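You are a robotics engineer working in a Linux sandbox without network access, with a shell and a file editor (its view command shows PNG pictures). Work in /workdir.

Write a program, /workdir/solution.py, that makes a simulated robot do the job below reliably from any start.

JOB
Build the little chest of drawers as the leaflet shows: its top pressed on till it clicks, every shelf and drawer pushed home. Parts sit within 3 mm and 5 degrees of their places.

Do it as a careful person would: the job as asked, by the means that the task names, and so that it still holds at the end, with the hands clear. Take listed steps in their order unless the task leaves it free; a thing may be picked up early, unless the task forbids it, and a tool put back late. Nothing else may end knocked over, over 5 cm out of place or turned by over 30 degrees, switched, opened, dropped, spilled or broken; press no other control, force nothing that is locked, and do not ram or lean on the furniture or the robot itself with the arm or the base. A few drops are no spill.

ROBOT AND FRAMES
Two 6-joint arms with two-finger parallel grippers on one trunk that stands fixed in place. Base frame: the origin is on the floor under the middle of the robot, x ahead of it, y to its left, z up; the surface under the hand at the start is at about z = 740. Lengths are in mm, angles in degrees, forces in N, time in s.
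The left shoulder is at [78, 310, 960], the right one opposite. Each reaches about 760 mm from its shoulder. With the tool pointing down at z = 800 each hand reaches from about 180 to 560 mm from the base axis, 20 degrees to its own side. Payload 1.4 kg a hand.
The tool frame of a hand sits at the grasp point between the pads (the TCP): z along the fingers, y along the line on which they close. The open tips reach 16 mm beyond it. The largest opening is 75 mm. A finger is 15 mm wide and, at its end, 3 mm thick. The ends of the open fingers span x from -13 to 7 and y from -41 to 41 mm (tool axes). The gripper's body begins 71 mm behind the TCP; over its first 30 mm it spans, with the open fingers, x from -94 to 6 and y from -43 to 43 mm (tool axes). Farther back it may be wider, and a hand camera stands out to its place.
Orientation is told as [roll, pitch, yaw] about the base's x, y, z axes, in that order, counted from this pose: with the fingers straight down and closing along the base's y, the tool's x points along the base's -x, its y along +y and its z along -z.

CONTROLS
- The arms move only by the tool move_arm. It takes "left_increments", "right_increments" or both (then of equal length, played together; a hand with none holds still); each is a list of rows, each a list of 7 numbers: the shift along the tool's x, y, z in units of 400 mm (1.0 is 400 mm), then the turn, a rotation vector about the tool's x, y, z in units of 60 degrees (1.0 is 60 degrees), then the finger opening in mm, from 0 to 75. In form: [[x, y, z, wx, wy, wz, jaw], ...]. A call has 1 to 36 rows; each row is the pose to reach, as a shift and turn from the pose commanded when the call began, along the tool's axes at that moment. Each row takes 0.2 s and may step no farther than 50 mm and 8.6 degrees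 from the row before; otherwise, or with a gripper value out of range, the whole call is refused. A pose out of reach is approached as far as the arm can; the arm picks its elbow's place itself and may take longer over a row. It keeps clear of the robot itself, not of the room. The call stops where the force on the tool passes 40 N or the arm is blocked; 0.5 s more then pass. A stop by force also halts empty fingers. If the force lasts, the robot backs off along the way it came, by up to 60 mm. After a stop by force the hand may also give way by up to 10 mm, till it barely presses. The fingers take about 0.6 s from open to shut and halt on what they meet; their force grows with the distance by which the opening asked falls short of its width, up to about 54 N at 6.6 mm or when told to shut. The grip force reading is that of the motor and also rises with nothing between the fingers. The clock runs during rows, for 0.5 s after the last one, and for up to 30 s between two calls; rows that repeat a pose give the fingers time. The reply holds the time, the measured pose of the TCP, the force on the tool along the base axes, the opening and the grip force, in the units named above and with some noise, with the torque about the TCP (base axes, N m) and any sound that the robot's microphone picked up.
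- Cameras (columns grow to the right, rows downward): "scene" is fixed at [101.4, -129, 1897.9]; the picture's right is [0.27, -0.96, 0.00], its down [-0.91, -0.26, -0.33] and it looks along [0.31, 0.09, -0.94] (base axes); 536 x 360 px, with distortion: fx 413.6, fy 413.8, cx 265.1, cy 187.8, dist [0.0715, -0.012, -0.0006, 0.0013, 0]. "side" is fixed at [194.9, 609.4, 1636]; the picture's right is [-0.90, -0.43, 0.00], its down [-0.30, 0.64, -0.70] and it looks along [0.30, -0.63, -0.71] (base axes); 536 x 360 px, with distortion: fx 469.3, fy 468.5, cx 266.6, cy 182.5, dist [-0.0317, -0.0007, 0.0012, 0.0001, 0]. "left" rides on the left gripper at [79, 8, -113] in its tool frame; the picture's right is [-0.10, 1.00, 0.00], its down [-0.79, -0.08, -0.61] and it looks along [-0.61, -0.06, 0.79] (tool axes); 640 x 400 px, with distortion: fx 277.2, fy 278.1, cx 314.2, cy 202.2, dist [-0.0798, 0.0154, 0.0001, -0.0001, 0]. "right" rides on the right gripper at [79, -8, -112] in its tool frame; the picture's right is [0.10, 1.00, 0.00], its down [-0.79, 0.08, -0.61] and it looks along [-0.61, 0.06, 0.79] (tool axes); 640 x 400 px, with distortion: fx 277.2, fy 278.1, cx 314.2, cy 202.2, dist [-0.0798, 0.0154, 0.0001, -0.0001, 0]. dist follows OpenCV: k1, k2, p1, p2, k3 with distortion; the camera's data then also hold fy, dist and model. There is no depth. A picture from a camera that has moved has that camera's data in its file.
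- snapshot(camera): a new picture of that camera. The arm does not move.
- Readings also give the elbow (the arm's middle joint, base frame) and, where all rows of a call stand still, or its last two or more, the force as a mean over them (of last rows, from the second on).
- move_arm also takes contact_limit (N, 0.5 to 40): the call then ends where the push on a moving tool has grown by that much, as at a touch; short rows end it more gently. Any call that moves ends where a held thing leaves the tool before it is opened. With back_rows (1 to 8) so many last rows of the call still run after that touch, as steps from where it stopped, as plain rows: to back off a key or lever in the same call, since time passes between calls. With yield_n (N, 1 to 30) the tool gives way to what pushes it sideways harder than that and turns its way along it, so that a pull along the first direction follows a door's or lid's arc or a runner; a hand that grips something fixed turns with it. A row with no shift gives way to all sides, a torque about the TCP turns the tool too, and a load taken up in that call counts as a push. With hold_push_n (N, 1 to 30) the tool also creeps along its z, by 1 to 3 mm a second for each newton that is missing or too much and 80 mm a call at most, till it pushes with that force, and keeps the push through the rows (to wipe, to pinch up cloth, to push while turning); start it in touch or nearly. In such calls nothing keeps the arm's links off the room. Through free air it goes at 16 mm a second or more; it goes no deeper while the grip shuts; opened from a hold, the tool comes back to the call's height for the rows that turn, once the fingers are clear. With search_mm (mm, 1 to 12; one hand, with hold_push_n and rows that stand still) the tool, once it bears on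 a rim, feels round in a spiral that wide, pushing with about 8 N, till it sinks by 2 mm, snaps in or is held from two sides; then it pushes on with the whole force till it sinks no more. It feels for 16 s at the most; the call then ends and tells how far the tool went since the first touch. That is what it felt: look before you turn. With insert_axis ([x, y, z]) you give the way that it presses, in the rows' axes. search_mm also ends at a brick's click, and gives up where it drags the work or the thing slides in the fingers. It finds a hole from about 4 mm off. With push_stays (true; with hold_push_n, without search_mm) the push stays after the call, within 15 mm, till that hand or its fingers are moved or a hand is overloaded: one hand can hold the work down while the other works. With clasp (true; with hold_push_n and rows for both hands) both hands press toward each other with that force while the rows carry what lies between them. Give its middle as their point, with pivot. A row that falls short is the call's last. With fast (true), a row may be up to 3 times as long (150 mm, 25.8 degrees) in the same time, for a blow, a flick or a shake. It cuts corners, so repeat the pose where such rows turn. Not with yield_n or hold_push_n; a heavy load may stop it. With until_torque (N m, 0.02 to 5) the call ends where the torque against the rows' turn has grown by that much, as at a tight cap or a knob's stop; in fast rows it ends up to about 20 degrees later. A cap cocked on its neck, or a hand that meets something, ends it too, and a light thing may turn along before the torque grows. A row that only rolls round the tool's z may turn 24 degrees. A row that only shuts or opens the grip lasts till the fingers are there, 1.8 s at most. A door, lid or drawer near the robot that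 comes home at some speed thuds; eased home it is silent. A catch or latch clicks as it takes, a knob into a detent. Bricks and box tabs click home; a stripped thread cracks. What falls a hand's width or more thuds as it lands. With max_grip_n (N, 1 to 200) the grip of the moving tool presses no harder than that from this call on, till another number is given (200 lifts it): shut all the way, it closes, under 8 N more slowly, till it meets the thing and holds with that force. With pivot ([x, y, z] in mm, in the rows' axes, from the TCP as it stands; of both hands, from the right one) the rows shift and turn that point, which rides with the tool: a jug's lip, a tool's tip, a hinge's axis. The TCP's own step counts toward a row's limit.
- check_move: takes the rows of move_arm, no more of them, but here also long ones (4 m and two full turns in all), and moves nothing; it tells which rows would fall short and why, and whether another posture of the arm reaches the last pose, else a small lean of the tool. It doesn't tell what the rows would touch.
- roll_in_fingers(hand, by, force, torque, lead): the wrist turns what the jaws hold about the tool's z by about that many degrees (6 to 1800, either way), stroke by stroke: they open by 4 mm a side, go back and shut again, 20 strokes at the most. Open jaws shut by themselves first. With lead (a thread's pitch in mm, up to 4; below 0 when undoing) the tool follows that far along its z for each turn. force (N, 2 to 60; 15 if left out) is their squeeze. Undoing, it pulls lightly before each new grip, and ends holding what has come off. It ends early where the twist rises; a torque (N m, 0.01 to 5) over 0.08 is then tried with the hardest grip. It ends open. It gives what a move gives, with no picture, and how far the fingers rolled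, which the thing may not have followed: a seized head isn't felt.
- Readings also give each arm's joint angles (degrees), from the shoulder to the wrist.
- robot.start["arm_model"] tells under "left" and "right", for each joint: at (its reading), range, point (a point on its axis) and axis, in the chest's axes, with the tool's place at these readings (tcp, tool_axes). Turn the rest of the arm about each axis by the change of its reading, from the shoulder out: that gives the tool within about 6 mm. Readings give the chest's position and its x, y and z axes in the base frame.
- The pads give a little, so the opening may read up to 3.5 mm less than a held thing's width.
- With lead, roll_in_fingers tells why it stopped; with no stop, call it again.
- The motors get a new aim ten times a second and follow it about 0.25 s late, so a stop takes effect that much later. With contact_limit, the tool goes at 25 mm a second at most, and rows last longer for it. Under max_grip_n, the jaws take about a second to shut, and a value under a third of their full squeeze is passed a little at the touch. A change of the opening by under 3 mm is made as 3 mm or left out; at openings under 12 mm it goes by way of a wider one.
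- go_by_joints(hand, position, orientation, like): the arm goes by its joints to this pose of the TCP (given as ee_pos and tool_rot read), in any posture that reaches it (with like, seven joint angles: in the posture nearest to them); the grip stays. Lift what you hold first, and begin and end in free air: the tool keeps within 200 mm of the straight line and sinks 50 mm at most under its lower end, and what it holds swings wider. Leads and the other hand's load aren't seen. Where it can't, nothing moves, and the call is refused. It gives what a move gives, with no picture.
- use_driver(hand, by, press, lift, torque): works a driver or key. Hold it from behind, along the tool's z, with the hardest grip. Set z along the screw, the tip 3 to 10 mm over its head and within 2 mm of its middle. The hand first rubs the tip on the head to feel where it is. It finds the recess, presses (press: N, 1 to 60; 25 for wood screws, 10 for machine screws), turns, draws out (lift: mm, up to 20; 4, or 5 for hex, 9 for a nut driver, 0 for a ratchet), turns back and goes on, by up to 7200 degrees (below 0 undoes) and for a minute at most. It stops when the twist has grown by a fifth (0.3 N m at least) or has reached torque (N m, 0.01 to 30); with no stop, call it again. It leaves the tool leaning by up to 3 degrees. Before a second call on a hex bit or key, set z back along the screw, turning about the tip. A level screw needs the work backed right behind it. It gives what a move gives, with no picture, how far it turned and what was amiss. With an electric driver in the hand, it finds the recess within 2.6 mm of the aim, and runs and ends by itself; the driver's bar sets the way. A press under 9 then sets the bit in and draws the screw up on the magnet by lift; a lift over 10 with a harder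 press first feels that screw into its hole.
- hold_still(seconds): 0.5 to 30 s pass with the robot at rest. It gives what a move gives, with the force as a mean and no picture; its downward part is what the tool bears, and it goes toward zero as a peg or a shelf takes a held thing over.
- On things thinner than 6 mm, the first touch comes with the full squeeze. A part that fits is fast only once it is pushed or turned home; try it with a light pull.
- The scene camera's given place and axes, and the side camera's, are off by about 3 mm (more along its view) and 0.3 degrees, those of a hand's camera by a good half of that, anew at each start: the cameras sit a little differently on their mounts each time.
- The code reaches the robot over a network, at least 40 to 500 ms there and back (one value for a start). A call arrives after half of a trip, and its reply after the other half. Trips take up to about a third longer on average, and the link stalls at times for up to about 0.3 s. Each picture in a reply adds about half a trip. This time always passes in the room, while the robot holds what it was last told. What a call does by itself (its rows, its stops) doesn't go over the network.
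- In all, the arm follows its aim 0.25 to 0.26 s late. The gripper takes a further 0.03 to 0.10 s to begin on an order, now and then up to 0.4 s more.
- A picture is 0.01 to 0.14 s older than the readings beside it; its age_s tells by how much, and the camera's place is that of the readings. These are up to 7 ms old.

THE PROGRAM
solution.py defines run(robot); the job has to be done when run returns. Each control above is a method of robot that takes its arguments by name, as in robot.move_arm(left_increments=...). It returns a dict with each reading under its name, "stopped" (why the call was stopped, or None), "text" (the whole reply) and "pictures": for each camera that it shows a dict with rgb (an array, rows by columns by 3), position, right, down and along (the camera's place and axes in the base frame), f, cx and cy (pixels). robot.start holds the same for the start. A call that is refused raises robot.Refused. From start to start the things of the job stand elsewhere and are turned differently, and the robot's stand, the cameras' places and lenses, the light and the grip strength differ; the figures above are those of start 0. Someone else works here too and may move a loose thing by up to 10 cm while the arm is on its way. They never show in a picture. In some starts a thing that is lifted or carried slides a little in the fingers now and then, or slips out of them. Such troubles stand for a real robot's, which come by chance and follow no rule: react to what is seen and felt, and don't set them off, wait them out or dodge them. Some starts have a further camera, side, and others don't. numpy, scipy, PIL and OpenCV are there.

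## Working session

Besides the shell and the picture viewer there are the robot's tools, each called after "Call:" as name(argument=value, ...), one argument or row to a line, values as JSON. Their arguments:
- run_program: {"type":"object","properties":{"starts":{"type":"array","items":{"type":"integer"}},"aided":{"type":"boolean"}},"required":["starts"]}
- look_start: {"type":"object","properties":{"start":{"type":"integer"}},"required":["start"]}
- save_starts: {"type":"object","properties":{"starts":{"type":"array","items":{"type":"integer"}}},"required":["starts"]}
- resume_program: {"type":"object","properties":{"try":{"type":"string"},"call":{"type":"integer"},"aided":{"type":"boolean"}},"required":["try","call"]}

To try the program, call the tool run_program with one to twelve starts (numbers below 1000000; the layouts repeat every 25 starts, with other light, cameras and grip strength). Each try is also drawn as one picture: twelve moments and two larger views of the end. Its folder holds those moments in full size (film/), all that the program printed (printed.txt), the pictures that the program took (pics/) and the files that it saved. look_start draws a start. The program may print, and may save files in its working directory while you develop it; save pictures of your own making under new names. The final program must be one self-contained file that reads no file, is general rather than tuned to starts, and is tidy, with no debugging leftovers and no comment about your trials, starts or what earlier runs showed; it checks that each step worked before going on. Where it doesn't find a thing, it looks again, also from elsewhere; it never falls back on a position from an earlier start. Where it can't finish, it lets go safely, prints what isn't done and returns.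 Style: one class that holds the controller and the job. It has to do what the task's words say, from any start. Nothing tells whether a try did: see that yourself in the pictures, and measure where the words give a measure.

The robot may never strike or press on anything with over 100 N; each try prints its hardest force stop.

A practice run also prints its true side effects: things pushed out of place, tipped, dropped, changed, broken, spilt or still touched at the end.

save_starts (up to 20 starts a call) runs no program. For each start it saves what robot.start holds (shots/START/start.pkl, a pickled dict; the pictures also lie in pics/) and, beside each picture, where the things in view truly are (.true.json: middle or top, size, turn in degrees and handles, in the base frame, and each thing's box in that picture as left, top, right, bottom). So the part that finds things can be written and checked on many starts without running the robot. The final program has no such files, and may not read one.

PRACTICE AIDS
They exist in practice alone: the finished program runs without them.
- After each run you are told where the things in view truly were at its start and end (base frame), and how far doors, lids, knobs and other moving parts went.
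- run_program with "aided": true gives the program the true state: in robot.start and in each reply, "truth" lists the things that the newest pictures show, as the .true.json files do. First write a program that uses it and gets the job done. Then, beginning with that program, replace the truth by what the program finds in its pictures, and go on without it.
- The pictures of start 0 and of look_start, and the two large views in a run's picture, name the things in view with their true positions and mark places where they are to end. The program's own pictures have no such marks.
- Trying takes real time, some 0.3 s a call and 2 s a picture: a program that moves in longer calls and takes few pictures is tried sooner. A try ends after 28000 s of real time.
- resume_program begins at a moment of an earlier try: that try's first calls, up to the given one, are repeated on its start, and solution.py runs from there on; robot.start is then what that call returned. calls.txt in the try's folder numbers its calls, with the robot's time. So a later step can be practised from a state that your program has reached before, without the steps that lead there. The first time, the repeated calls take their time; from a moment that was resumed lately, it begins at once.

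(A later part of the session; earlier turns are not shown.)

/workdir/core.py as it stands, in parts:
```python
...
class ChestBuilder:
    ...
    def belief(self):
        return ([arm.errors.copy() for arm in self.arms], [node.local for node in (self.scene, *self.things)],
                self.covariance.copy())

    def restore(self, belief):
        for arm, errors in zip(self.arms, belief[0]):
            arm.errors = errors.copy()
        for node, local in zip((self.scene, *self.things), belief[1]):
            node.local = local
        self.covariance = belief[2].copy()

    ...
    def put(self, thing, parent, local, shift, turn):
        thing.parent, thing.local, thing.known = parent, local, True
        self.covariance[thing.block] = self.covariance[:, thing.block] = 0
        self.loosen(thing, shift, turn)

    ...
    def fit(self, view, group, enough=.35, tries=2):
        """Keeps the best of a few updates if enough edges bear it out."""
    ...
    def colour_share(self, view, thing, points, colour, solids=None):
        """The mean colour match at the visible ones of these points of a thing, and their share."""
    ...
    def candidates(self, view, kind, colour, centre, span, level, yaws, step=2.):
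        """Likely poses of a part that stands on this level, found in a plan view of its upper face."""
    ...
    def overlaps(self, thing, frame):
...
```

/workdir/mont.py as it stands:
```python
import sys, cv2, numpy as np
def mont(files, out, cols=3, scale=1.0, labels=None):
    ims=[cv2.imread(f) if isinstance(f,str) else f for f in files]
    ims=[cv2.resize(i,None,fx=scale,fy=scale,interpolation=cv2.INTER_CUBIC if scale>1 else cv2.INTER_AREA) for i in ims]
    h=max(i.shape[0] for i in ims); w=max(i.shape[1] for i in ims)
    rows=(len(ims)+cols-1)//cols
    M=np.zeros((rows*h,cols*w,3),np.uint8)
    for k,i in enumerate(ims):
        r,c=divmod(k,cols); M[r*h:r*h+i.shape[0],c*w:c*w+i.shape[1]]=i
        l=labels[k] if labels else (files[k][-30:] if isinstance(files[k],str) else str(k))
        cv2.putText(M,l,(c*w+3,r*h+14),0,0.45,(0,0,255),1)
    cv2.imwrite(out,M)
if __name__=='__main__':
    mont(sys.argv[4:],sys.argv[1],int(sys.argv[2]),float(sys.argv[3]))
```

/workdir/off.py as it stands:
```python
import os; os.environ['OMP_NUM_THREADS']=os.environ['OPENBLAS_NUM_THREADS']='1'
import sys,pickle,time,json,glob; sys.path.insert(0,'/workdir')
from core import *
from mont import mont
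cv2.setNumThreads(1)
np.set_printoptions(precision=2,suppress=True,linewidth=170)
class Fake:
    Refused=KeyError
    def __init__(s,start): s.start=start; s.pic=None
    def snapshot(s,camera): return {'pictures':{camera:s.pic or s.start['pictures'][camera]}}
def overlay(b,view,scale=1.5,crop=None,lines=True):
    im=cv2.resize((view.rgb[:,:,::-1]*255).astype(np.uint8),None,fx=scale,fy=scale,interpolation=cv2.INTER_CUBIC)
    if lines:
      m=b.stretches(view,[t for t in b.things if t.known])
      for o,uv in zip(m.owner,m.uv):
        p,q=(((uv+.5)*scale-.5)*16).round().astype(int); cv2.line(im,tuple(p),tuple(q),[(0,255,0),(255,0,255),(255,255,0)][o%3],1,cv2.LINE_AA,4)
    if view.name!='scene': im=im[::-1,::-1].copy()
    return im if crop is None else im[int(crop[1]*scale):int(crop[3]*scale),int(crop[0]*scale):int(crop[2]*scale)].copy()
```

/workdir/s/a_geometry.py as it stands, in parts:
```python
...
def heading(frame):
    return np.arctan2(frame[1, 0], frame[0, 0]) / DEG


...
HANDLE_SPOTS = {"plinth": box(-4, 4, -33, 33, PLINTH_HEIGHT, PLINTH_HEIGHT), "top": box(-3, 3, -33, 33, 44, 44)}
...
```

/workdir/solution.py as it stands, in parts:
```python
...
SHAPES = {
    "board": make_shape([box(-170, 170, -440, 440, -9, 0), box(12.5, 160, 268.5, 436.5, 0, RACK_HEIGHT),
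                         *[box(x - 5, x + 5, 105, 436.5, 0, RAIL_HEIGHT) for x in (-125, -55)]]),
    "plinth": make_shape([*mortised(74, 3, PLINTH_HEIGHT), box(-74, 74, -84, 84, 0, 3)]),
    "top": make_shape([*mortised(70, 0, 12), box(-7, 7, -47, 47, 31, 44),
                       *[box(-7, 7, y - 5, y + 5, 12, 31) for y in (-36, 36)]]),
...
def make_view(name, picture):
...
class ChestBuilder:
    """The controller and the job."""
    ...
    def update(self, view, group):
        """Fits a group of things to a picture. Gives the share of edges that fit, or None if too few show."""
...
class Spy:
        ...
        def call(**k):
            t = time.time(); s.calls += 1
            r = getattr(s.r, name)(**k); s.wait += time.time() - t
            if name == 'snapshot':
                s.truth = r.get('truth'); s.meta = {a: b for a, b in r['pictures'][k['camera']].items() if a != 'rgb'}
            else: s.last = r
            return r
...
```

```bash
cd /workdir && cut -c1-190 runs/010_start1/log.txt | sed -n '18,150p'; grep grip runs/010_start0/log.txt; tail -19 runs/010_start0/log.txt | cut -c1-250 | head -6
```

```text
[15] look l  cam moved 0.8 0.14 board:67/60 plint:90/83 top:79/85 right:31/70 divid:27/52 shelf0:49/87 shelf1:52/79 shelf2:40/77 shelf3:41/79 b0:53/65 y0:63/72 r0:2/93 r1:2/82 lost: 0.1s
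[17] look l  cam moved 1.6 0.19 board:35/49 plint:94/87 top:90/78 right:80/52 divid:68/41 b0:53/57 b1:7/77 y0:45/82 y1:41/67 r0:67/72 r1:38/75 lost: 0.1s
[19] look l  cam moved 1.9 0.30 board:12/77 plint:55/83 top:154/79 shelf0:55/77 shelf1:4/95 b0:22/64 b1:4/79 y0:66/66 y1:27/69 r0:31/69 r1:27/78 lost: 0.1s
[22] look r  cam moved 14.3 3.16 board:128/48 plint:64/75 top:39/82 right:36/63 divid:50/46 left:52/60 back:16/60 shelf0:38/76 shelf1:36/76 shelf2:38/81 shelf3:23/85 b0:34/85 b1:34/86 y0:85/
[24] look r  cam moved 6.0 0.84 board:50/69 plint:56/90 top:22/88 right:4/43 shelf0:15/75 shelf1:11/69 shelf2:11/68 shelf3:9/86 b0:39/75 b1:63/80 y0:45/75 y1:97/55 r0:69/89 r1:50/76 lost: 0.
[26] look r  cam moved 3.3 0.36 board:33/65 plint:51/79 b0:89/86 b1:2/95 y1:46/79 r0:31/87 r1:62/74 lost: 0.1s
[28] look r  cam moved 0.5 0.19 board:22/55 plint:130/81 top:46/81 b0:57/84 y0:92/77 y1:95/78 r0:111/83 r1:73/72 lost: 0.1s
[30] look r  cam moved 1.4 0.22 board:15/58 plint:74/86 top:163/74 shelf0:31/70 shelf1:8/71 b0:53/73 b1:67/74 y0:99/83 r0:33/80 r1:31/73 lost: 0.1s
[32] look r  cam moved 2.4 0.33 board:65/56 plint:117/84 top:97/85 right:26/72 divid:27/62 left:31/80 back:16/61 shelf0:34/80 shelf1:51/80 shelf2:47/76 shelf3:42/76 b0:55/64 y0:54/76 lost: 0
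[34] look r  cam moved 0.5 0.16 board:36/51 plint:67/88 top:109/81 right:49/50 divid:21/41 left:14/51 shelf0:39/87 shelf1:31/88 shelf2:26/82 shelf3:18/75 lost: 0.1s
[35] CHECKPOINT survey real 48 wait 30 cpu 13
[35] grip l top [0.0, 0.0, 39.0] [0.0, 0.6, -0.8] 15.00
[37] look l  cam moved 0.9 0.18 board:41/20 plint:129/78 top:145/76 right:115/54 divid:34/71 b0:5/72 lost: 0.1s
[38] settle l 1 err [0.7, -1.4, 0.8] [0.0, -0.1, -0.1]
[39] look l  cam moved 0.6 0.17 board:50/20 plint:120/70 top:157/69 right:63/54 divid:2/95 lost: 0.1s
[40] settle l 1 err [-0.3, 1.0, 0.4] [0.1, 0.0, 0.4]
[41] jaw l 0 15.60 59.20
[44] look l  cam moved 1.0 0.18 board:26/57 plint:104/80 top:198/46 divid:7/79 left:47/72 back:26/91 shelf0:41/69 shelf1:1/32 shelf3:27/93 b0:23/59 r1:7/57 lost: 0.2s
[47] settle l 3 err [-1.0, 0.8, -1.3] [0.1, 0.3, 0.1]
[50] jaw l 40 39.50 0.00
[52] look l  cam moved 0.8 0.03 board:63/71 plint:99/85 top:134/74 right:45/70 divid:5/91 left:25/75 back:28/90 shelf0:80/67 shelf3:48/79 b0:30/59 y0:8/56 r1:15/66 lost: 0.1s
[52] CHECKPOINT stash real 63 wait 45 cpu 13
[52] grip r plint [0.0, -33.0, 27.0] [0.2, 0.0, -1.0] 15.00
[54] look r  cam moved 0.9 0.05 board:32/57 plint:180/84 right:7/84 b0:137/73 r1:86/53 lost: 0.1s
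[55] settle r 1 err [-0.5, 0.8, 1.5] [0.1, -0.3, 0.2]
[56] look r  cam moved 0.7 0.14 board:22/52 plint:200/85 right:1/83 b0:143/68 r1:63/53 lost: 0.1s
[57] settle r 1 err [-0.5, 0.9, -0.3] [0.0, 0.3, 0.1]
[58] jaw r 0 53.40 59.30
[62] jaw r 58 58.30 0.10
[64] look r  cam moved 0.6 0.20 board:12/78 plint:198/87 b0:15/67 y0:124/78 y1:31/71 r0:91/78 lost: 0.1s
[64] CHECKPOINT plinth real 74 wait 56 cpu 14
[65] grip l right [-46.0, 0.0, 70.0] [0.8, 0.0, -0.6] 15.00
[67] look l  cam moved 1.1 0.19 board:25/38 plint:80/81 right:64/60 divid:86/63 left:113/61 back:51/86 lost: 0.1s
[68] settle l 1 err [-0.7, 0.6, 1.7] [0.1, -0.3, -0.1]
[69] look l  cam moved 1.0 0.07 board:38/50 plint:62/81 top:12/93 right:135/73 divid:80/65 left:122/65 back:53/82 lost: 0.1s
[72] settle l 3 err [1.1, 0.3, 0.6] [0.0, -0.1, 0.1]
[73] jaw l 0 11.60 58.90
[75] look l  cam moved 1.5 0.21 board:26/36 plint:52/84 right:72/70 divid:108/60 left:144/58 back:54/83 lost: 0.1s
[77] look l  cam moved 0.8 0.25 board:14/79 plint:100/17 right:44/65 b0:45/62 b1:42/78 y0:100/90 y1:31/62 r0:56/81 r1:33/81 lost:plint 0.1s
[77]   offset right (0, 0, -20) [-9.2, -2.2, 3.0]
[80] settle l 3 err [-1.4, 1.0, -2.4] [0.3, 0.3, 0.1]
[81] look l  cam moved 0.7 0.24 board:16/69 right:44/68 b0:47/63 b1:41/76 y0:105/86 y1:34/62 r0:56/78 r1:34/79 lost:plint 0.1s
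[81]   offset right (0, 0, -20) [-2.8, -1.6, -3.2]
[84] settle l 3 err [0.1, 0.3, -0.9] [0.1, 0.2, -0.0]
[85] look l  cam moved 1.7 0.15 board:16/69 right:46/68 b0:47/64 b1:37/76 y0:105/86 y1:35/65 r0:57/78 r1:35/77 lost:plint 0.1s
[85]   offset right (0, 0, -20) [-1.6, 1.2, -2.6]
[88] settle l 3 err [1.2, 1.0, -0.4] [0.0, -0.0, 0.1]
[89] look l  cam moved 0.8 0.11 board:16/69 right:45/70 b0:46/62 b1:37/76 y0:101/85 y1:35/68 r0:57/80 r1:36/75 lost:plint 0.1s
[89]   offset right (0, 0, -20) [-0.4, 1.6, -1.3]
[92] settle l 3 err [0.0, 1.8, -2.1] [0.1, 0.0, 0.1]
[93] look l  cam moved 1.2 0.09 board:16/70 right:45/70 b0:45/64 b1:37/78 y0:107/86 y1:35/67 r0:57/75 r1:35/78 lost:plint 0.1s
[93]   offset right (0, 0, -20) [-2.1, 1.3, -3.4]
[95] settle l 2 err [0.3, -0.2, 1.1] [0.1, 0.1, -0.0]
[96] look l  cam moved 0.8 0.07 board:16/69 right:45/69 b0:49/61 b1:38/71 y0:101/87 y1:35/73 r0:57/78 r1:36/70 lost:plint 0.1s
[96]   offset right (0, 0, -20) [-0.1, -0.2, 0.2]
[98] look l  cam moved 0.8 0.24 board:16/71 right:46/64 b0:49/62 b1:26/74 y0:99/86 y1:37/71 r0:55/77 r1:40/75 lost:plint 0.1s
[98]   offset right (0, 0, 0) [17.2, 0.7, 21.9]
[98]   offset right (0, 0, 131) [8.3, 0.2, 21.6]
[98] [17.2, 0.7, 21.9] [8.3, 0.2, 21.6]
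[100] jaw l 34 33.60 0.10
[102] look l  cam moved 1.1 0.16 board:16/69 right:66/57 b0:48/59 b1:50/72 y0:80/88 y1:35/77 r0:57/80 r1:37/80 lost:plint 0.1s
[102]   offset right (0, 0, 0) [18.9, 2.2, 21.7]
[102]   offset right (0, 0, 131) [12.0, 2.1, 21.5]
[102] [18.9, 2.2, 21.7] [12.0, 2.1, 21.5]
[102] CHECKPOINT up real 103 wait 84 cpu 15
[102] grip l divid [-46.0, 0.0, 70.0] [0.8, 0.0, -0.6] 15.00
[104] look l  cam moved 0.8 0.11 board:40/40 top:4/97 divid:71/69 left:94/55 back:52/76 lost:plint 0.1s
[107] settle l 3 err [1.1, -0.0, 0.6] [-0.1, -0.3, 0.0]
[108] look l  cam moved 0.7 0.17 board:62/58 top:29/79 divid:115/75 left:87/58 back:55/83 lost:plint 0.1s
[110] settle l 2 err [-0.2, -0.2, -0.1] [-0.0, 0.1, -0.0]
[111] jaw l 0 11.60 58.90
[113] look l  cam moved 0.9 0.09 board:39/37 divid:72/71 left:126/58 back:55/86 lost:plint 0.1s
[115] look l  cam moved 0.6 0.10 board:16/74 right:140/50 divid:74/59 b0:21/52 b1:6/93 y0:71/86 y1:27/64 r0:56/76 r1:2/93 lost:plint 0.1s
[115]   offset divid (0, 0, -20) [-7.1, 0.2, 5.1]
[118] settle l 3 err [-1.4, 1.9, -3.0] [0.3, 0.6, 0.0]
[119] look l  cam moved 1.7 0.15 board:16/74 right:128/54 divid:74/57 b0:19/56 b1:5/94 y0:69/83 y1:26/63 r0:47/74 r1:2/90 lost:plint 0.1s
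[119]   offset divid (0, 0, -20) [-3.9, -0.4, -5.6]
[122] settle l 3 err [-0.7, 0.8, -2.5] [0.2, 0.3, -0.1]
[123] look l  cam moved 0.8 0.13 board:16/74 right:132/57 divid:74/59 b0:19/60 b1:5/91 y0:69/84 y1:24/70 r0:47/74 r1:2/91 lost:plint 0.1s
[123]   offset divid (0, 0, -20) [-1.4, -1.2, -3.6]
[126] settle l 3 err [-0.5, 1.0, -0.6] [0.0, 0.1, 0.1]
[127] look l  cam moved 0.6 0.15 board:16/73 right:143/62 divid:74/60 b0:20/65 b1:4/93 y0:68/85 y1:24/69 r0:47/75 r1:2/90 lost:plint 0.1s
[127]   offset divid (0, 0, -20) [-1.0, -0.2, -1.3]
[129] look l  cam moved 0.5 0.23 board:8/62 right:159/62 divid:52/62 b0:9/55 y0:55/76 y1:23/59 r0:49/81 lost:plint 0.1s
[129]   offset divid (0, 0, 0) [14.2, 4.0, 20.6]
[129]   offset divid (0, 0, 131) [6.7, 2.8, 20.4]
[129] [14.2, 4.0, 20.6] [6.7, 2.8, 20.4]
[131] jaw l 34 33.40 0.10
[133] look l  cam moved 1.2 0.02 board:14/75 right:135/65 divid:113/56 b0:24/66 b1:9/86 y0:68/89 y1:30/68 r0:58/72 r1:5/74 lost:plint 0.1s
[133]   offset divid (0, 0, 0) [14.2, 4.7, 23.7]
[133]   offset divid (0, 0, 131) [7.4, 3.1, 23.5]
[133] [14.2, 4.7, 23.7] [7.4, 3.1, 23.5]
[133] CHECKPOINT up real 121 wait 101 cpu 16
[133] grip l left [-46.0, 0.0, 70.0] [0.8, 0.0, -0.6] 12.26
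[135] look l  cam moved 0.8 0.19 board:58/52 top:20/75 left:85/71 back:45/77 lost:plint 0.1s
[137] settle l 2 err [-0.1, -0.2, -0.5] [-0.1, -0.2, 0.1]
[138] look l  cam moved 1.1 0.12 board:79/64 top:35/96 left:69/80 back:43/80 lost:plint 0.1s
[141] settle l 3 err [0.6, -0.3, 0.3] [-0.1, -0.1, 0.0]
[142] jaw l 0 11.60 59.10
[144] look l  cam moved 1.0 0.06 board:53/43 left:68/78 back:61/77 lost:plint 0.1s
[146] look l  cam moved 1.0 0.10 board:6/59 right:168/55 divid:134/31 left:68/55 y0:29/65 r0:36/76 lost:plint 0.2s
[146]   offset left (0, 0, -20) [-10.4, -2.3, 4.9]
[149] settle l 3 err [-2.9, 1.2, -4.2] [0.4, 0.6, 0.1]
[150] look l  cam moved 1.2 0.15 board:3/51 right:167/53 divid:126/34 left:68/57 y0:24/56 r0:35/75 lost:plint 0.1s
[150]   offset left (0, 0, -20) [-4.2, -2.1, -6.2]
[153] settle l 3 err [0.4, 0.3, -0.1] [-0.0, -0.0, 0.1]
[154] look l  cam moved 0.7 0.10 board:2/32 right:171/51 divid:146/33 left:68/56 y0:19/53 r0:30/82 lost:plint 0.1s
[154]   offset left (0, 0, -20) [0.4, 0.2, -0.7]
[156] look l  cam moved 0.3 0.11 board:4/52 right:162/64 divid:106/32 left:47/59 y0:21/51 r0:29/75 lost:plint 0.2s
[156]   offset left (0, 0, 0) [0.1, 0.2, -4.6]
[156]   offset left (0, 0, 131) [0.1, -0.3, -4.6]
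[156] [0.1, 0.2, -4.6] [0.1, -0.3, -4.6]
[158] jaw l 34 33.40 0.00
[160] look l  cam moved 0.9 0.07 board:9/62 right:158/64 divid:78/49 left:102/65 y0:41/69 y1:2/66 r0:40/77 lost:plint 0.1s
[160]   offset left (0, 0, 0) [0.7, 0.4, -3.8]
[160]   offset left (0, 0, 131) [-0.5, -0.5, -3.8]
[160] [0.7, 0.4, -3.8] [-0.5, -0.5, -3.8]
[160] CHECKPOINT up real 137 wait 117 cpu 17
[160] CHECKPOINT end real 137 wait 117 cpu 17
[160] left base [10.8, -12.5, -1.3] [-0.2, -1.4] off [-0.3, 0.1, 0.7, 1.7, -0.3, 0.5] lash [-1.7, -0.7, -0.3, 0.1, -0.9, -0.5] mount [-0.7, -0.2, 5.1] lag [[-0.4, -1.1, -1.2, -2.1, -1.0, -0.
[160] right base [12.5, -10.9, -2.4] [0.3, -1.1] off [0.4, 0.7, 0.4, 2.6, 1.1, 0.5] lash [-1.6, -0.4, -0.1, -0.1, -0.9, -0.5] mount [-0.7, 0.5, -1.0] lag [[-0.2, -0.7, -0.7, -0.2, -0.3, -0.3
[160] board True [465.2, -112.3, 749.0] 0.11 knob 0.00
[160] plint False [541.1, -82.3, 749.4] -49.01 knob 0.00
[160] top True [376.2, 158.3, 764.0] -89.67 knob 0.00
[160] right True [504.0, -138.0, 793.6] -48.55 knob 0.00
[160] divid True [553.8, -89.7, 796.3] -48.70 knob 0.00
[160] left True [591.7, -39.3, 769.6] -48.59 knob 0.00
[160] back True [550.1, 308.3, 754.6] -89.91 knob 0.00
[160] shelf0 True [374.7, 29.5, 757.7] -0.06 knob 0.00
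[160] shelf1 True [374.8, 115.8, 757.6] 0.08 knob 0.00
[160] shelf2 True [374.7, 202.0, 757.6] 0.04 knob 0.00
[160] shelf3 True [374.7, 288.2, 757.5] -0.01 knob 0.00
[160] b0 True [549.9, -272.9, 748.9] 0.20 knob 0.72
[35] grip l top [0.0, 0.0, 39.0] [0.0, 0.0, -1.0] -2688.75
    self.travel(arm, self.place(thing) @ grip @ at(z=-60), opening)
[35] left base [-5.5, 5.5, 0.5] [-0.0, -1.3] off [-0.2, 0.5, 0.2, -2.1, -0.5, 0.3] lash [-1.9, -0.1, 0.2, -0.1, -0.8, -0.7] mount [-0.9, 0.9, -1.9] lag [[0.0, -0.8, -0.3, -0.3, -0.6, 0.0], [0.4, 0.5, 0.6, 0.6, 0.6, 0.4]]
[35] right base [5.3, 0.8, -0.2] [-0.1, -0.8] off [-0.7, 0.1, 0.3, 0.5, -2.3, 2.7] lash [-1.3, -0.2, -0.0, -0.2, -0.8, -0.3] mount [-0.3, -0.7, -0.8] lag [[-0.5, -0.6, -0.8, -0.5, -0.6, -0.4], [0.2, 0.6, 0.3, 0.7, 0.4, 0.2]]
[35] board True [467.9, -145.5, 749.0] -0.02 knob 0.00
[35] plint True [532.8, -155.8, 749.2] -0.19 knob 0.00
[35] top True [0.0, -0.0, -0.0] -180.00 knob 0.00
[35] right True [553.2, 144.7, 770.9] -0.04 knob 0.00
```

View /workdir/runs/010_start1/film.png

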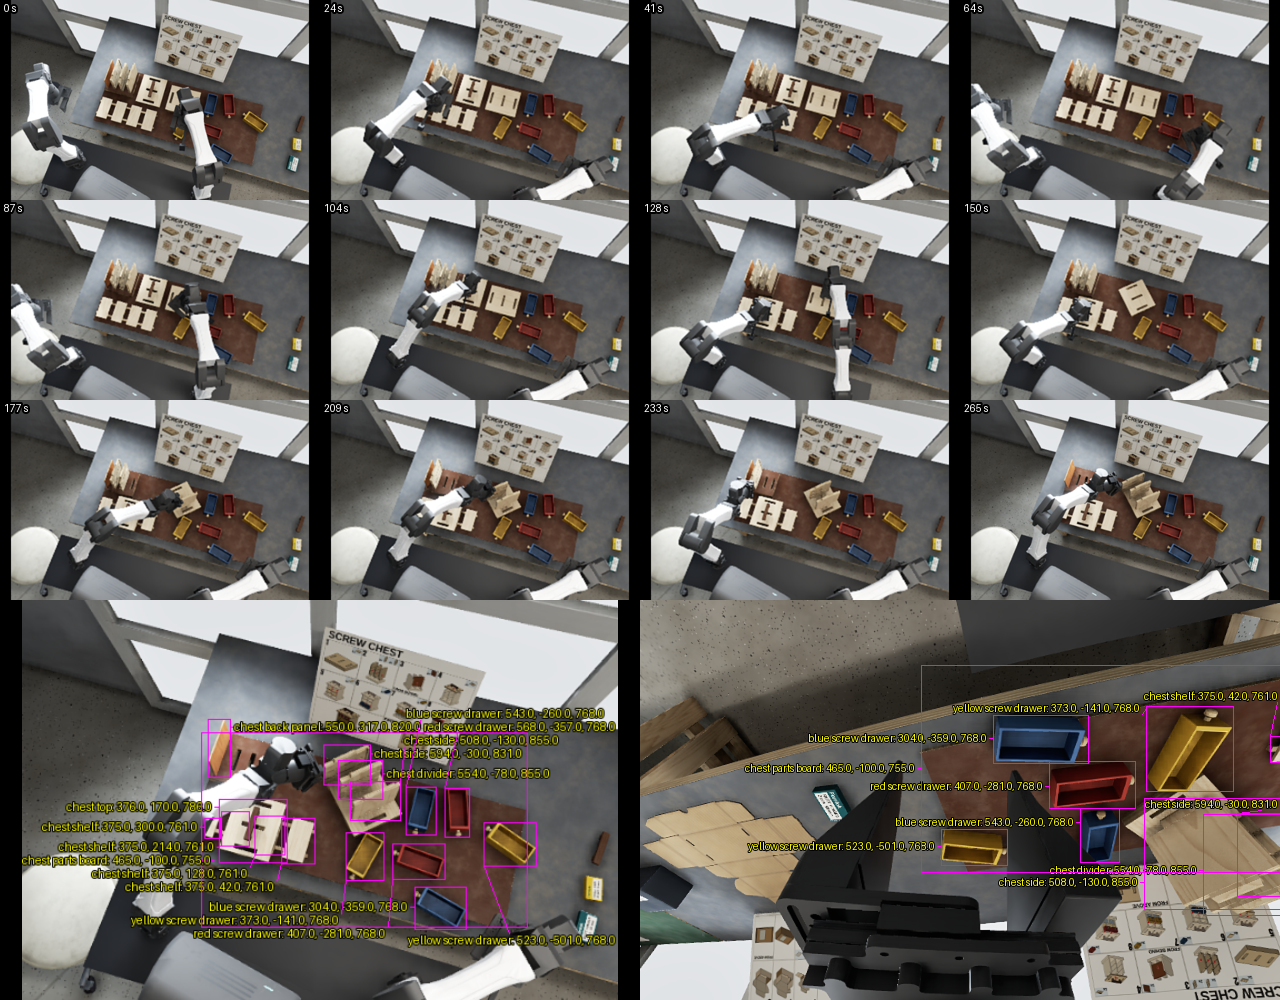

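```bash
cd /workdir && cat > view.py <<'E'
from off import *
import solution as S
from PIL import Image
def states(run):
    f=open(glob.glob(f'runs/{run}*')[0]+'/states.pkl','rb'); R=[]
    while True:
        try: R.append(pickle.load(f))
        except EOFError: return R
def load(run,call,when='after',R=None):
    d=glob.glob(f'runs/{run}*')[0]; R=R or states(run); k=[i for i,s in enumerate(R) if s['call']==call][-1]; s=R[k]
    b=ChestBuilder.__new__(ChestBuilder); b.__dict__.update(pickle.loads(s[when]))
    for t in b.things: t.shape=SHAPES[t.kind]
    fs=sorted(glob.glob(f"{d}/pics/*_{s['cam']}.png")); f=[x for x in fs if int(os.path.basename(x).split('_')[0])==call]
    pic=dict(s['meta'],rgb=np.array(Image.open(f[0]).convert('RGB')))
    b.robot=Fake(None); b.robot.pic=pic
    return b,make_view(s['cam'],pic),s
if __name__=='__main__':
    # view.py run cols scale call[b|a|n] ...   (b before, a after, n no lines; 'all' draws lost things too)
    run,cols,scale=sys.argv[1],int(sys.argv[2]),float(sys.argv[3]); R=states(run); ims=[]; crop=None; L=[]
    for c in sys.argv[4:]:
        if ',' in c: crop=[int(x) for x in c.split(',')]; continue
        m=c[-1] if c[-1] in 'abn' else 'a'; b,v,s=load(run,int(c.rstrip('abn')),'before' if m=='b' else 'after',R)
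        ims.append(overlay(b,v,scale,crop,m!='n')); L.append(c)
    mont(ims,'tmp/a.png',cols,labels=L)
E
sed -i '/import solution as S/d' view.py; ls runs/010_start1/pics | head -30 | tr '\n' ' '; python view.py 010_start1 2 1.2 64 75 77b 77n; cut -c1-200 runs/010_start0/log.txt | head -30
```

```text
000_left.json 000_left.png 000_right.json 000_right.png 000_scene.json 000_scene.png 000_side.json 000_side.png 006_scene.json 006_scene.png 009_left.json 009_left.png 011_left.json 011_left.png 014_left.json 014_left.png 016_left.json 016_left.png 019_left.json 019_left.png 021_left.json 021_left.png 024_left.json 024_left.png 028_right.json 028_right.png 031_right.json 031_right.png 034_right.json 034_right.png [5] search plint True [532.0, -155.4, 749.0] -0.13
[5] search top False [0.0, 0.0, 0.0] 0.00
[5] search shelf0 True [378.2, 254.6, 758.0] -0.08
[5] search shelf1 True [377.8, -3.5, 758.0] -0.04
[5] search shelf2 True [378.0, 82.5, 758.0] 0.20
[5] search shelf3 True [378.0, 168.4, 758.0] 0.11
[5] search b0 True [551.1, -305.9, 749.0] -0.50
[5] search b1 True [436.2, -551.2, 749.0] -110.15
[5] search y0 True [383.3, -267.1, 749.0] 74.33
[5] search y1 True [554.3, -557.1, 749.0] -64.96
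[5] search r0 True [390.3, -388.4, 749.0] -0.41
[5] search r1 True [549.3, -388.0, 749.0] -0.28
[5] board [467.9, -145.5] -0.02 lost:top
[7] look l  cam moved 5.0 2.26 board:145/52 plint:59/80 right:82/54 divid:50/40 left:3/48 back:13/68 shelf0:48/73 shelf1:43/68 shelf2:46/82 shelf3:37/81 b0:44/71 b1:2/86 y0:72/77 y1:29/68 r0:22/59 r1:
[9] look l  cam moved 4.6 0.47 board:162/68 plint:30/89 right:53/61 divid:31/57 left:36/49 back:43/59 shelf0:20/88 shelf1:36/78 shelf2:44/78 shelf3:57/71 b0:1/91 b1:10/75 y0:33/72 r0:24/71 lost:top 0.
[11] look l  cam moved 1.3 0.30 board:55/62 plint:72/87 right:153/62 divid:55/39 shelf1:35/66 shelf2:44/73 shelf3:14/95 b0:34/65 b1:5/82 y0:25/78 y1:12/55 r0:18/76 r1:25/70 lost:top 0.1s
[11] search top False [-0.0, -0.0, 0.0] 0.00
[13] look l  cam moved 3.5 0.30 board:76/52 plint:54/85 right:89/60 divid:85/65 left:130/53 back:39/63 shelf1:59/70 shelf2:37/79 shelf3:8/93 b0:17/79 b1:27/80 y0:58/70 y1:15/71 r0:46/74 r1:23/70 lost:
[13] search top False [0.0, -0.0, 0.0] 0.00
[15] look l  cam moved 0.6 0.13 board:72/58 plint:99/79 right:25/62 divid:24/56 shelf0:42/76 shelf1:46/86 shelf2:51/73 shelf3:37/74 b0:55/69 y0:42/82 r1:1/63 lost:top 0.1s
[15] search top False [0.0, -0.0, 0.0] 0.00
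[17] look l  cam moved 1.9 0.17 board:42/27 plint:97/89 right:77/54 divid:76/48 b0:51/68 b1:39/71 y0:74/82 y1:33/71 r0:65/63 r1:42/72 lost:top 0.1s
[17] search top False [0.0, -0.0, -0.0] 0.00
[19] look l  cam moved 0.9 0.18 board:10/75 plint:58/85 shelf1:50/81 shelf2:3/66 b0:19/71 b1:24/83 y0:51/75 y1:16/74 r0:36/62 r1:27/71 lost:top 0.1s
[19] search top False [-0.0, -0.0, 0.0] 0.00
[22] look r  cam moved 6.0 4.10 board:118/48 plint:82/81 right:36/63 divid:47/48 left:49/56 back:16/67 shelf0:31/82 shelf1:42/62 shelf2:37/74 shelf3:36/79 b0:27/71 b1:57/47 y0:92/80 y1:63/75 r0:95/78 
[24] look r  cam moved 2.0 0.57 board:60/65 plint:58/89 right:1/61 shelf0:9/75 shelf1:16/63 shelf2:11/65 shelf3:10/67 b0:43/75 b1:48/59 y0:60/77 y1:105/72 r0:102/70 r1:44/77 lost:top 0.1s
[26] look r  cam moved 1.3 0.15 board:24/71 plint:50/82 b0:89/79 b1:60/65 y1:61/76 r0:64/74 r1:69/79 lost:top 0.1s
[26] search top False [-0.0, -0.0, -0.0] 0.00
[28] look r  cam moved 0.8 0.29 board:22/26 plint:134/83 b0:56/81 b1:93/64 y0:93/67 y1:74/76 r0:67/69 r1:67/75 lost:top 0.1sTraceback (most recent call last):
  File "/workdir/view.py", line 21, in <module>
    m=c[-1] if c[-1] in 'abn' else 'a'; b,v,s=load(run,int(c.rstrip('abn')),'before' if m=='b' else 'after',R)
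                                              ~~~~^^^^^^^^^^^^^^^^^^^^^^^^^^^^^^^^^^^^^^^^^^^^^^^^^^^^^^^^^^^^
  File "/workdir/view.py", line 13, in load
    pic=dict(s['meta'],rgb=np.array(Image.open(f[0]).convert('RGB')))
                                               ~^^^
IndexError: list index out of range
```

View /workdir/tmp/a.png

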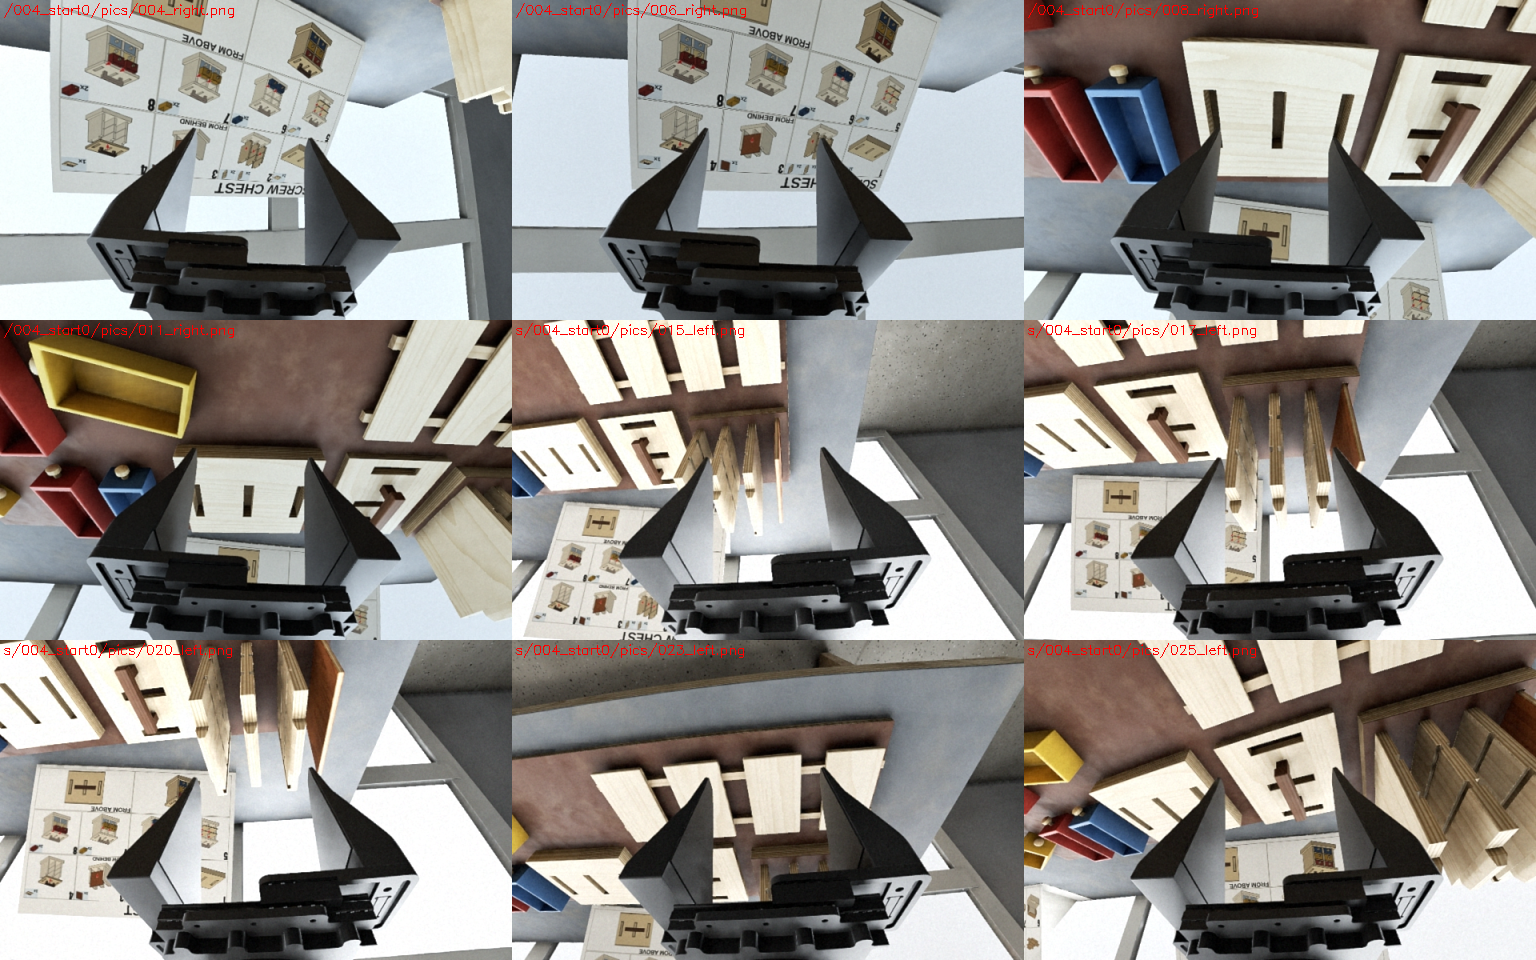

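```bash
cd /workdir && cat runs/010_start1/pics/009_left.json | head -c 600; echo; head -12 runs/010_start1/calls.txt; python - <<'E'
p='/workdir/view.py'; t=open(p).read()
t=t.replace('''    fs=sorted(glob.glob(f"{d}/pics/*_{s['cam']}.png")); f=[x for x in fs if int(os.path.basename(x).split('_')[0])==call]
''','''    fs=[x for x in sorted(glob.glob(f"{d}/pics/*.png"),key=lambda x:int(os.path.basename(x).split('_')[0])) if '/000_' not in x]; f=[fs[len(fs)-len(R)+k]]
    assert s['cam'] in f[0],(f,len(fs),len(R))
''')
open(p,'w').write(t)
E
python view.py 010_start1 2 1.2 64 75 77b 77n
```

```text
{"position": [218.3, 183.4, 1095.3], "right": [0.1815, 0.9833, 0.0135], "down": [0.6636, -0.1326, 0.7362], "along": [0.7258, -0.1246, -0.6765], "f": 277.2, "cx": 314.2, "cy": 202.2, "fy": 278.1, "dist": [-0.0798, 0.0154, 0.0001, -0.0001, 0], "model": "radial", "age_s": 0.049}
1 0.8 s go_by_joints
2 2.8 s move_arm
3 3.7 s go_by_joints
4 8.9 s move_arm
5 9.1 s snapshot
6 24.1 s move_arm
7 24.3 s snapshot
8 28.8 s move_arm
9 29.1 s snapshot
10 31.8 s move_arm
11 32.1 s snapshot
12 36.2 s move_arm
```

View /workdir/tmp/a.png

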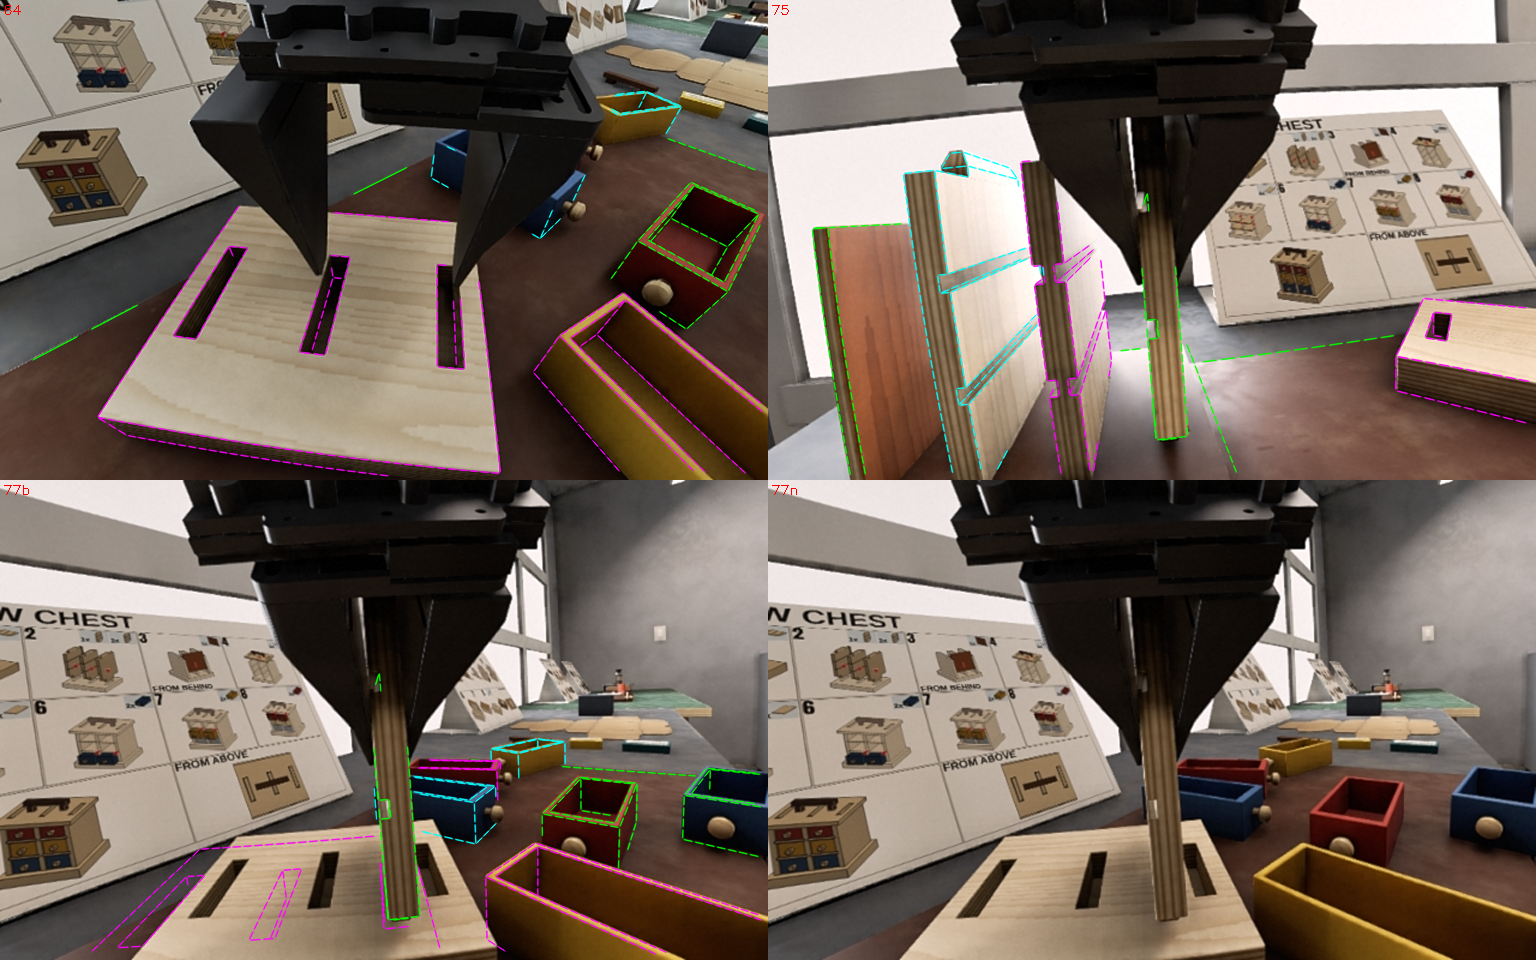

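```bash
cd /workdir && cat > t1.py <<'E'
from view import *
for c in (5,15,19,30):
    b,v,s=load('010_start0',c); th=b.top
    for score,fr in b.candidates(v,'top','wood',b.board.local[:2,3],(260,540),749,np.arange(-90,90,4))[:3]:
        bf=b.belief(); ov=b.overlaps(th,fr); b.put(th,None,fr,(2.5,2.5,.3),(.2,.2,2.5)); ok=b.fit(v,[th],.4)
        print(c,round(score,2),fr[:2,3],heading(fr),ov,ok,th.shown,th.support,b.colour_share(v,th,HANDLE_SPOTS['top'],'wood')); th.known=False; b.restore(bf)
E
python t1.py; python view.py 010_start0 2 1.2 5n 15n 19n 30n
```

```text
5 1.17 [545.88  32.53] -89.99999999999999 False True 63 0.78623998825188 (np.float32(0.42915717), np.float64(1.0))
5 0.85 [557.88  32.53] -89.99999999999999 False True 63 0.785901252333834 (np.float32(0.44754916), np.float64(1.0))
5 0.78 [533.88  32.53] -89.99999999999999 False True 63 0.7774483423614029 (np.float32(0.4133597), np.float64(1.0))
15 0.91 [547.88  30.53] -89.99999999999999 False True 85 0.8164558156767566 (np.float32(1.0), np.float64(1.0))
15 0.62 [559.88  30.53] -89.99999999999999 False True 81 0.49779724909116563 (np.float32(1.0), np.float64(1.0))
15 0.62 [535.88  30.53] -89.99999999999999 False True 85 0.8160703012022578 (np.float32(1.0), np.float64(1.0))
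19 0.71 [547.88  32.53] -89.99999999999999 False True 163 0.7389227350407149 (np.float32(0.45601264), np.float64(1.0))
19 0.51 [535.88  32.53] -89.99999999999999 False True 174 0.40383258776342656 (np.float32(0.29944664), np.float64(1.0))
19 0.46 [559.88  30.53] -89.99999999999999 False False 157 0.362389161389433 (np.float32(0.6075656), np.float64(1.0))
30 0.83 [547.88  30.53] -89.99999999999999 False True 168 0.755597857125877 (np.float32(1.0), np.float64(1.0))
30 0.59 [535.88  30.53] -89.99999999999999 False False 171 0.36866235616276455 (np.float32(1.0), np.float64(1.0))
30 0.57 [547.88  18.53] -89.99999999999999 False True 166 0.43902049382841474 (np.float32(0.021756291), np.float64(1.0))
```

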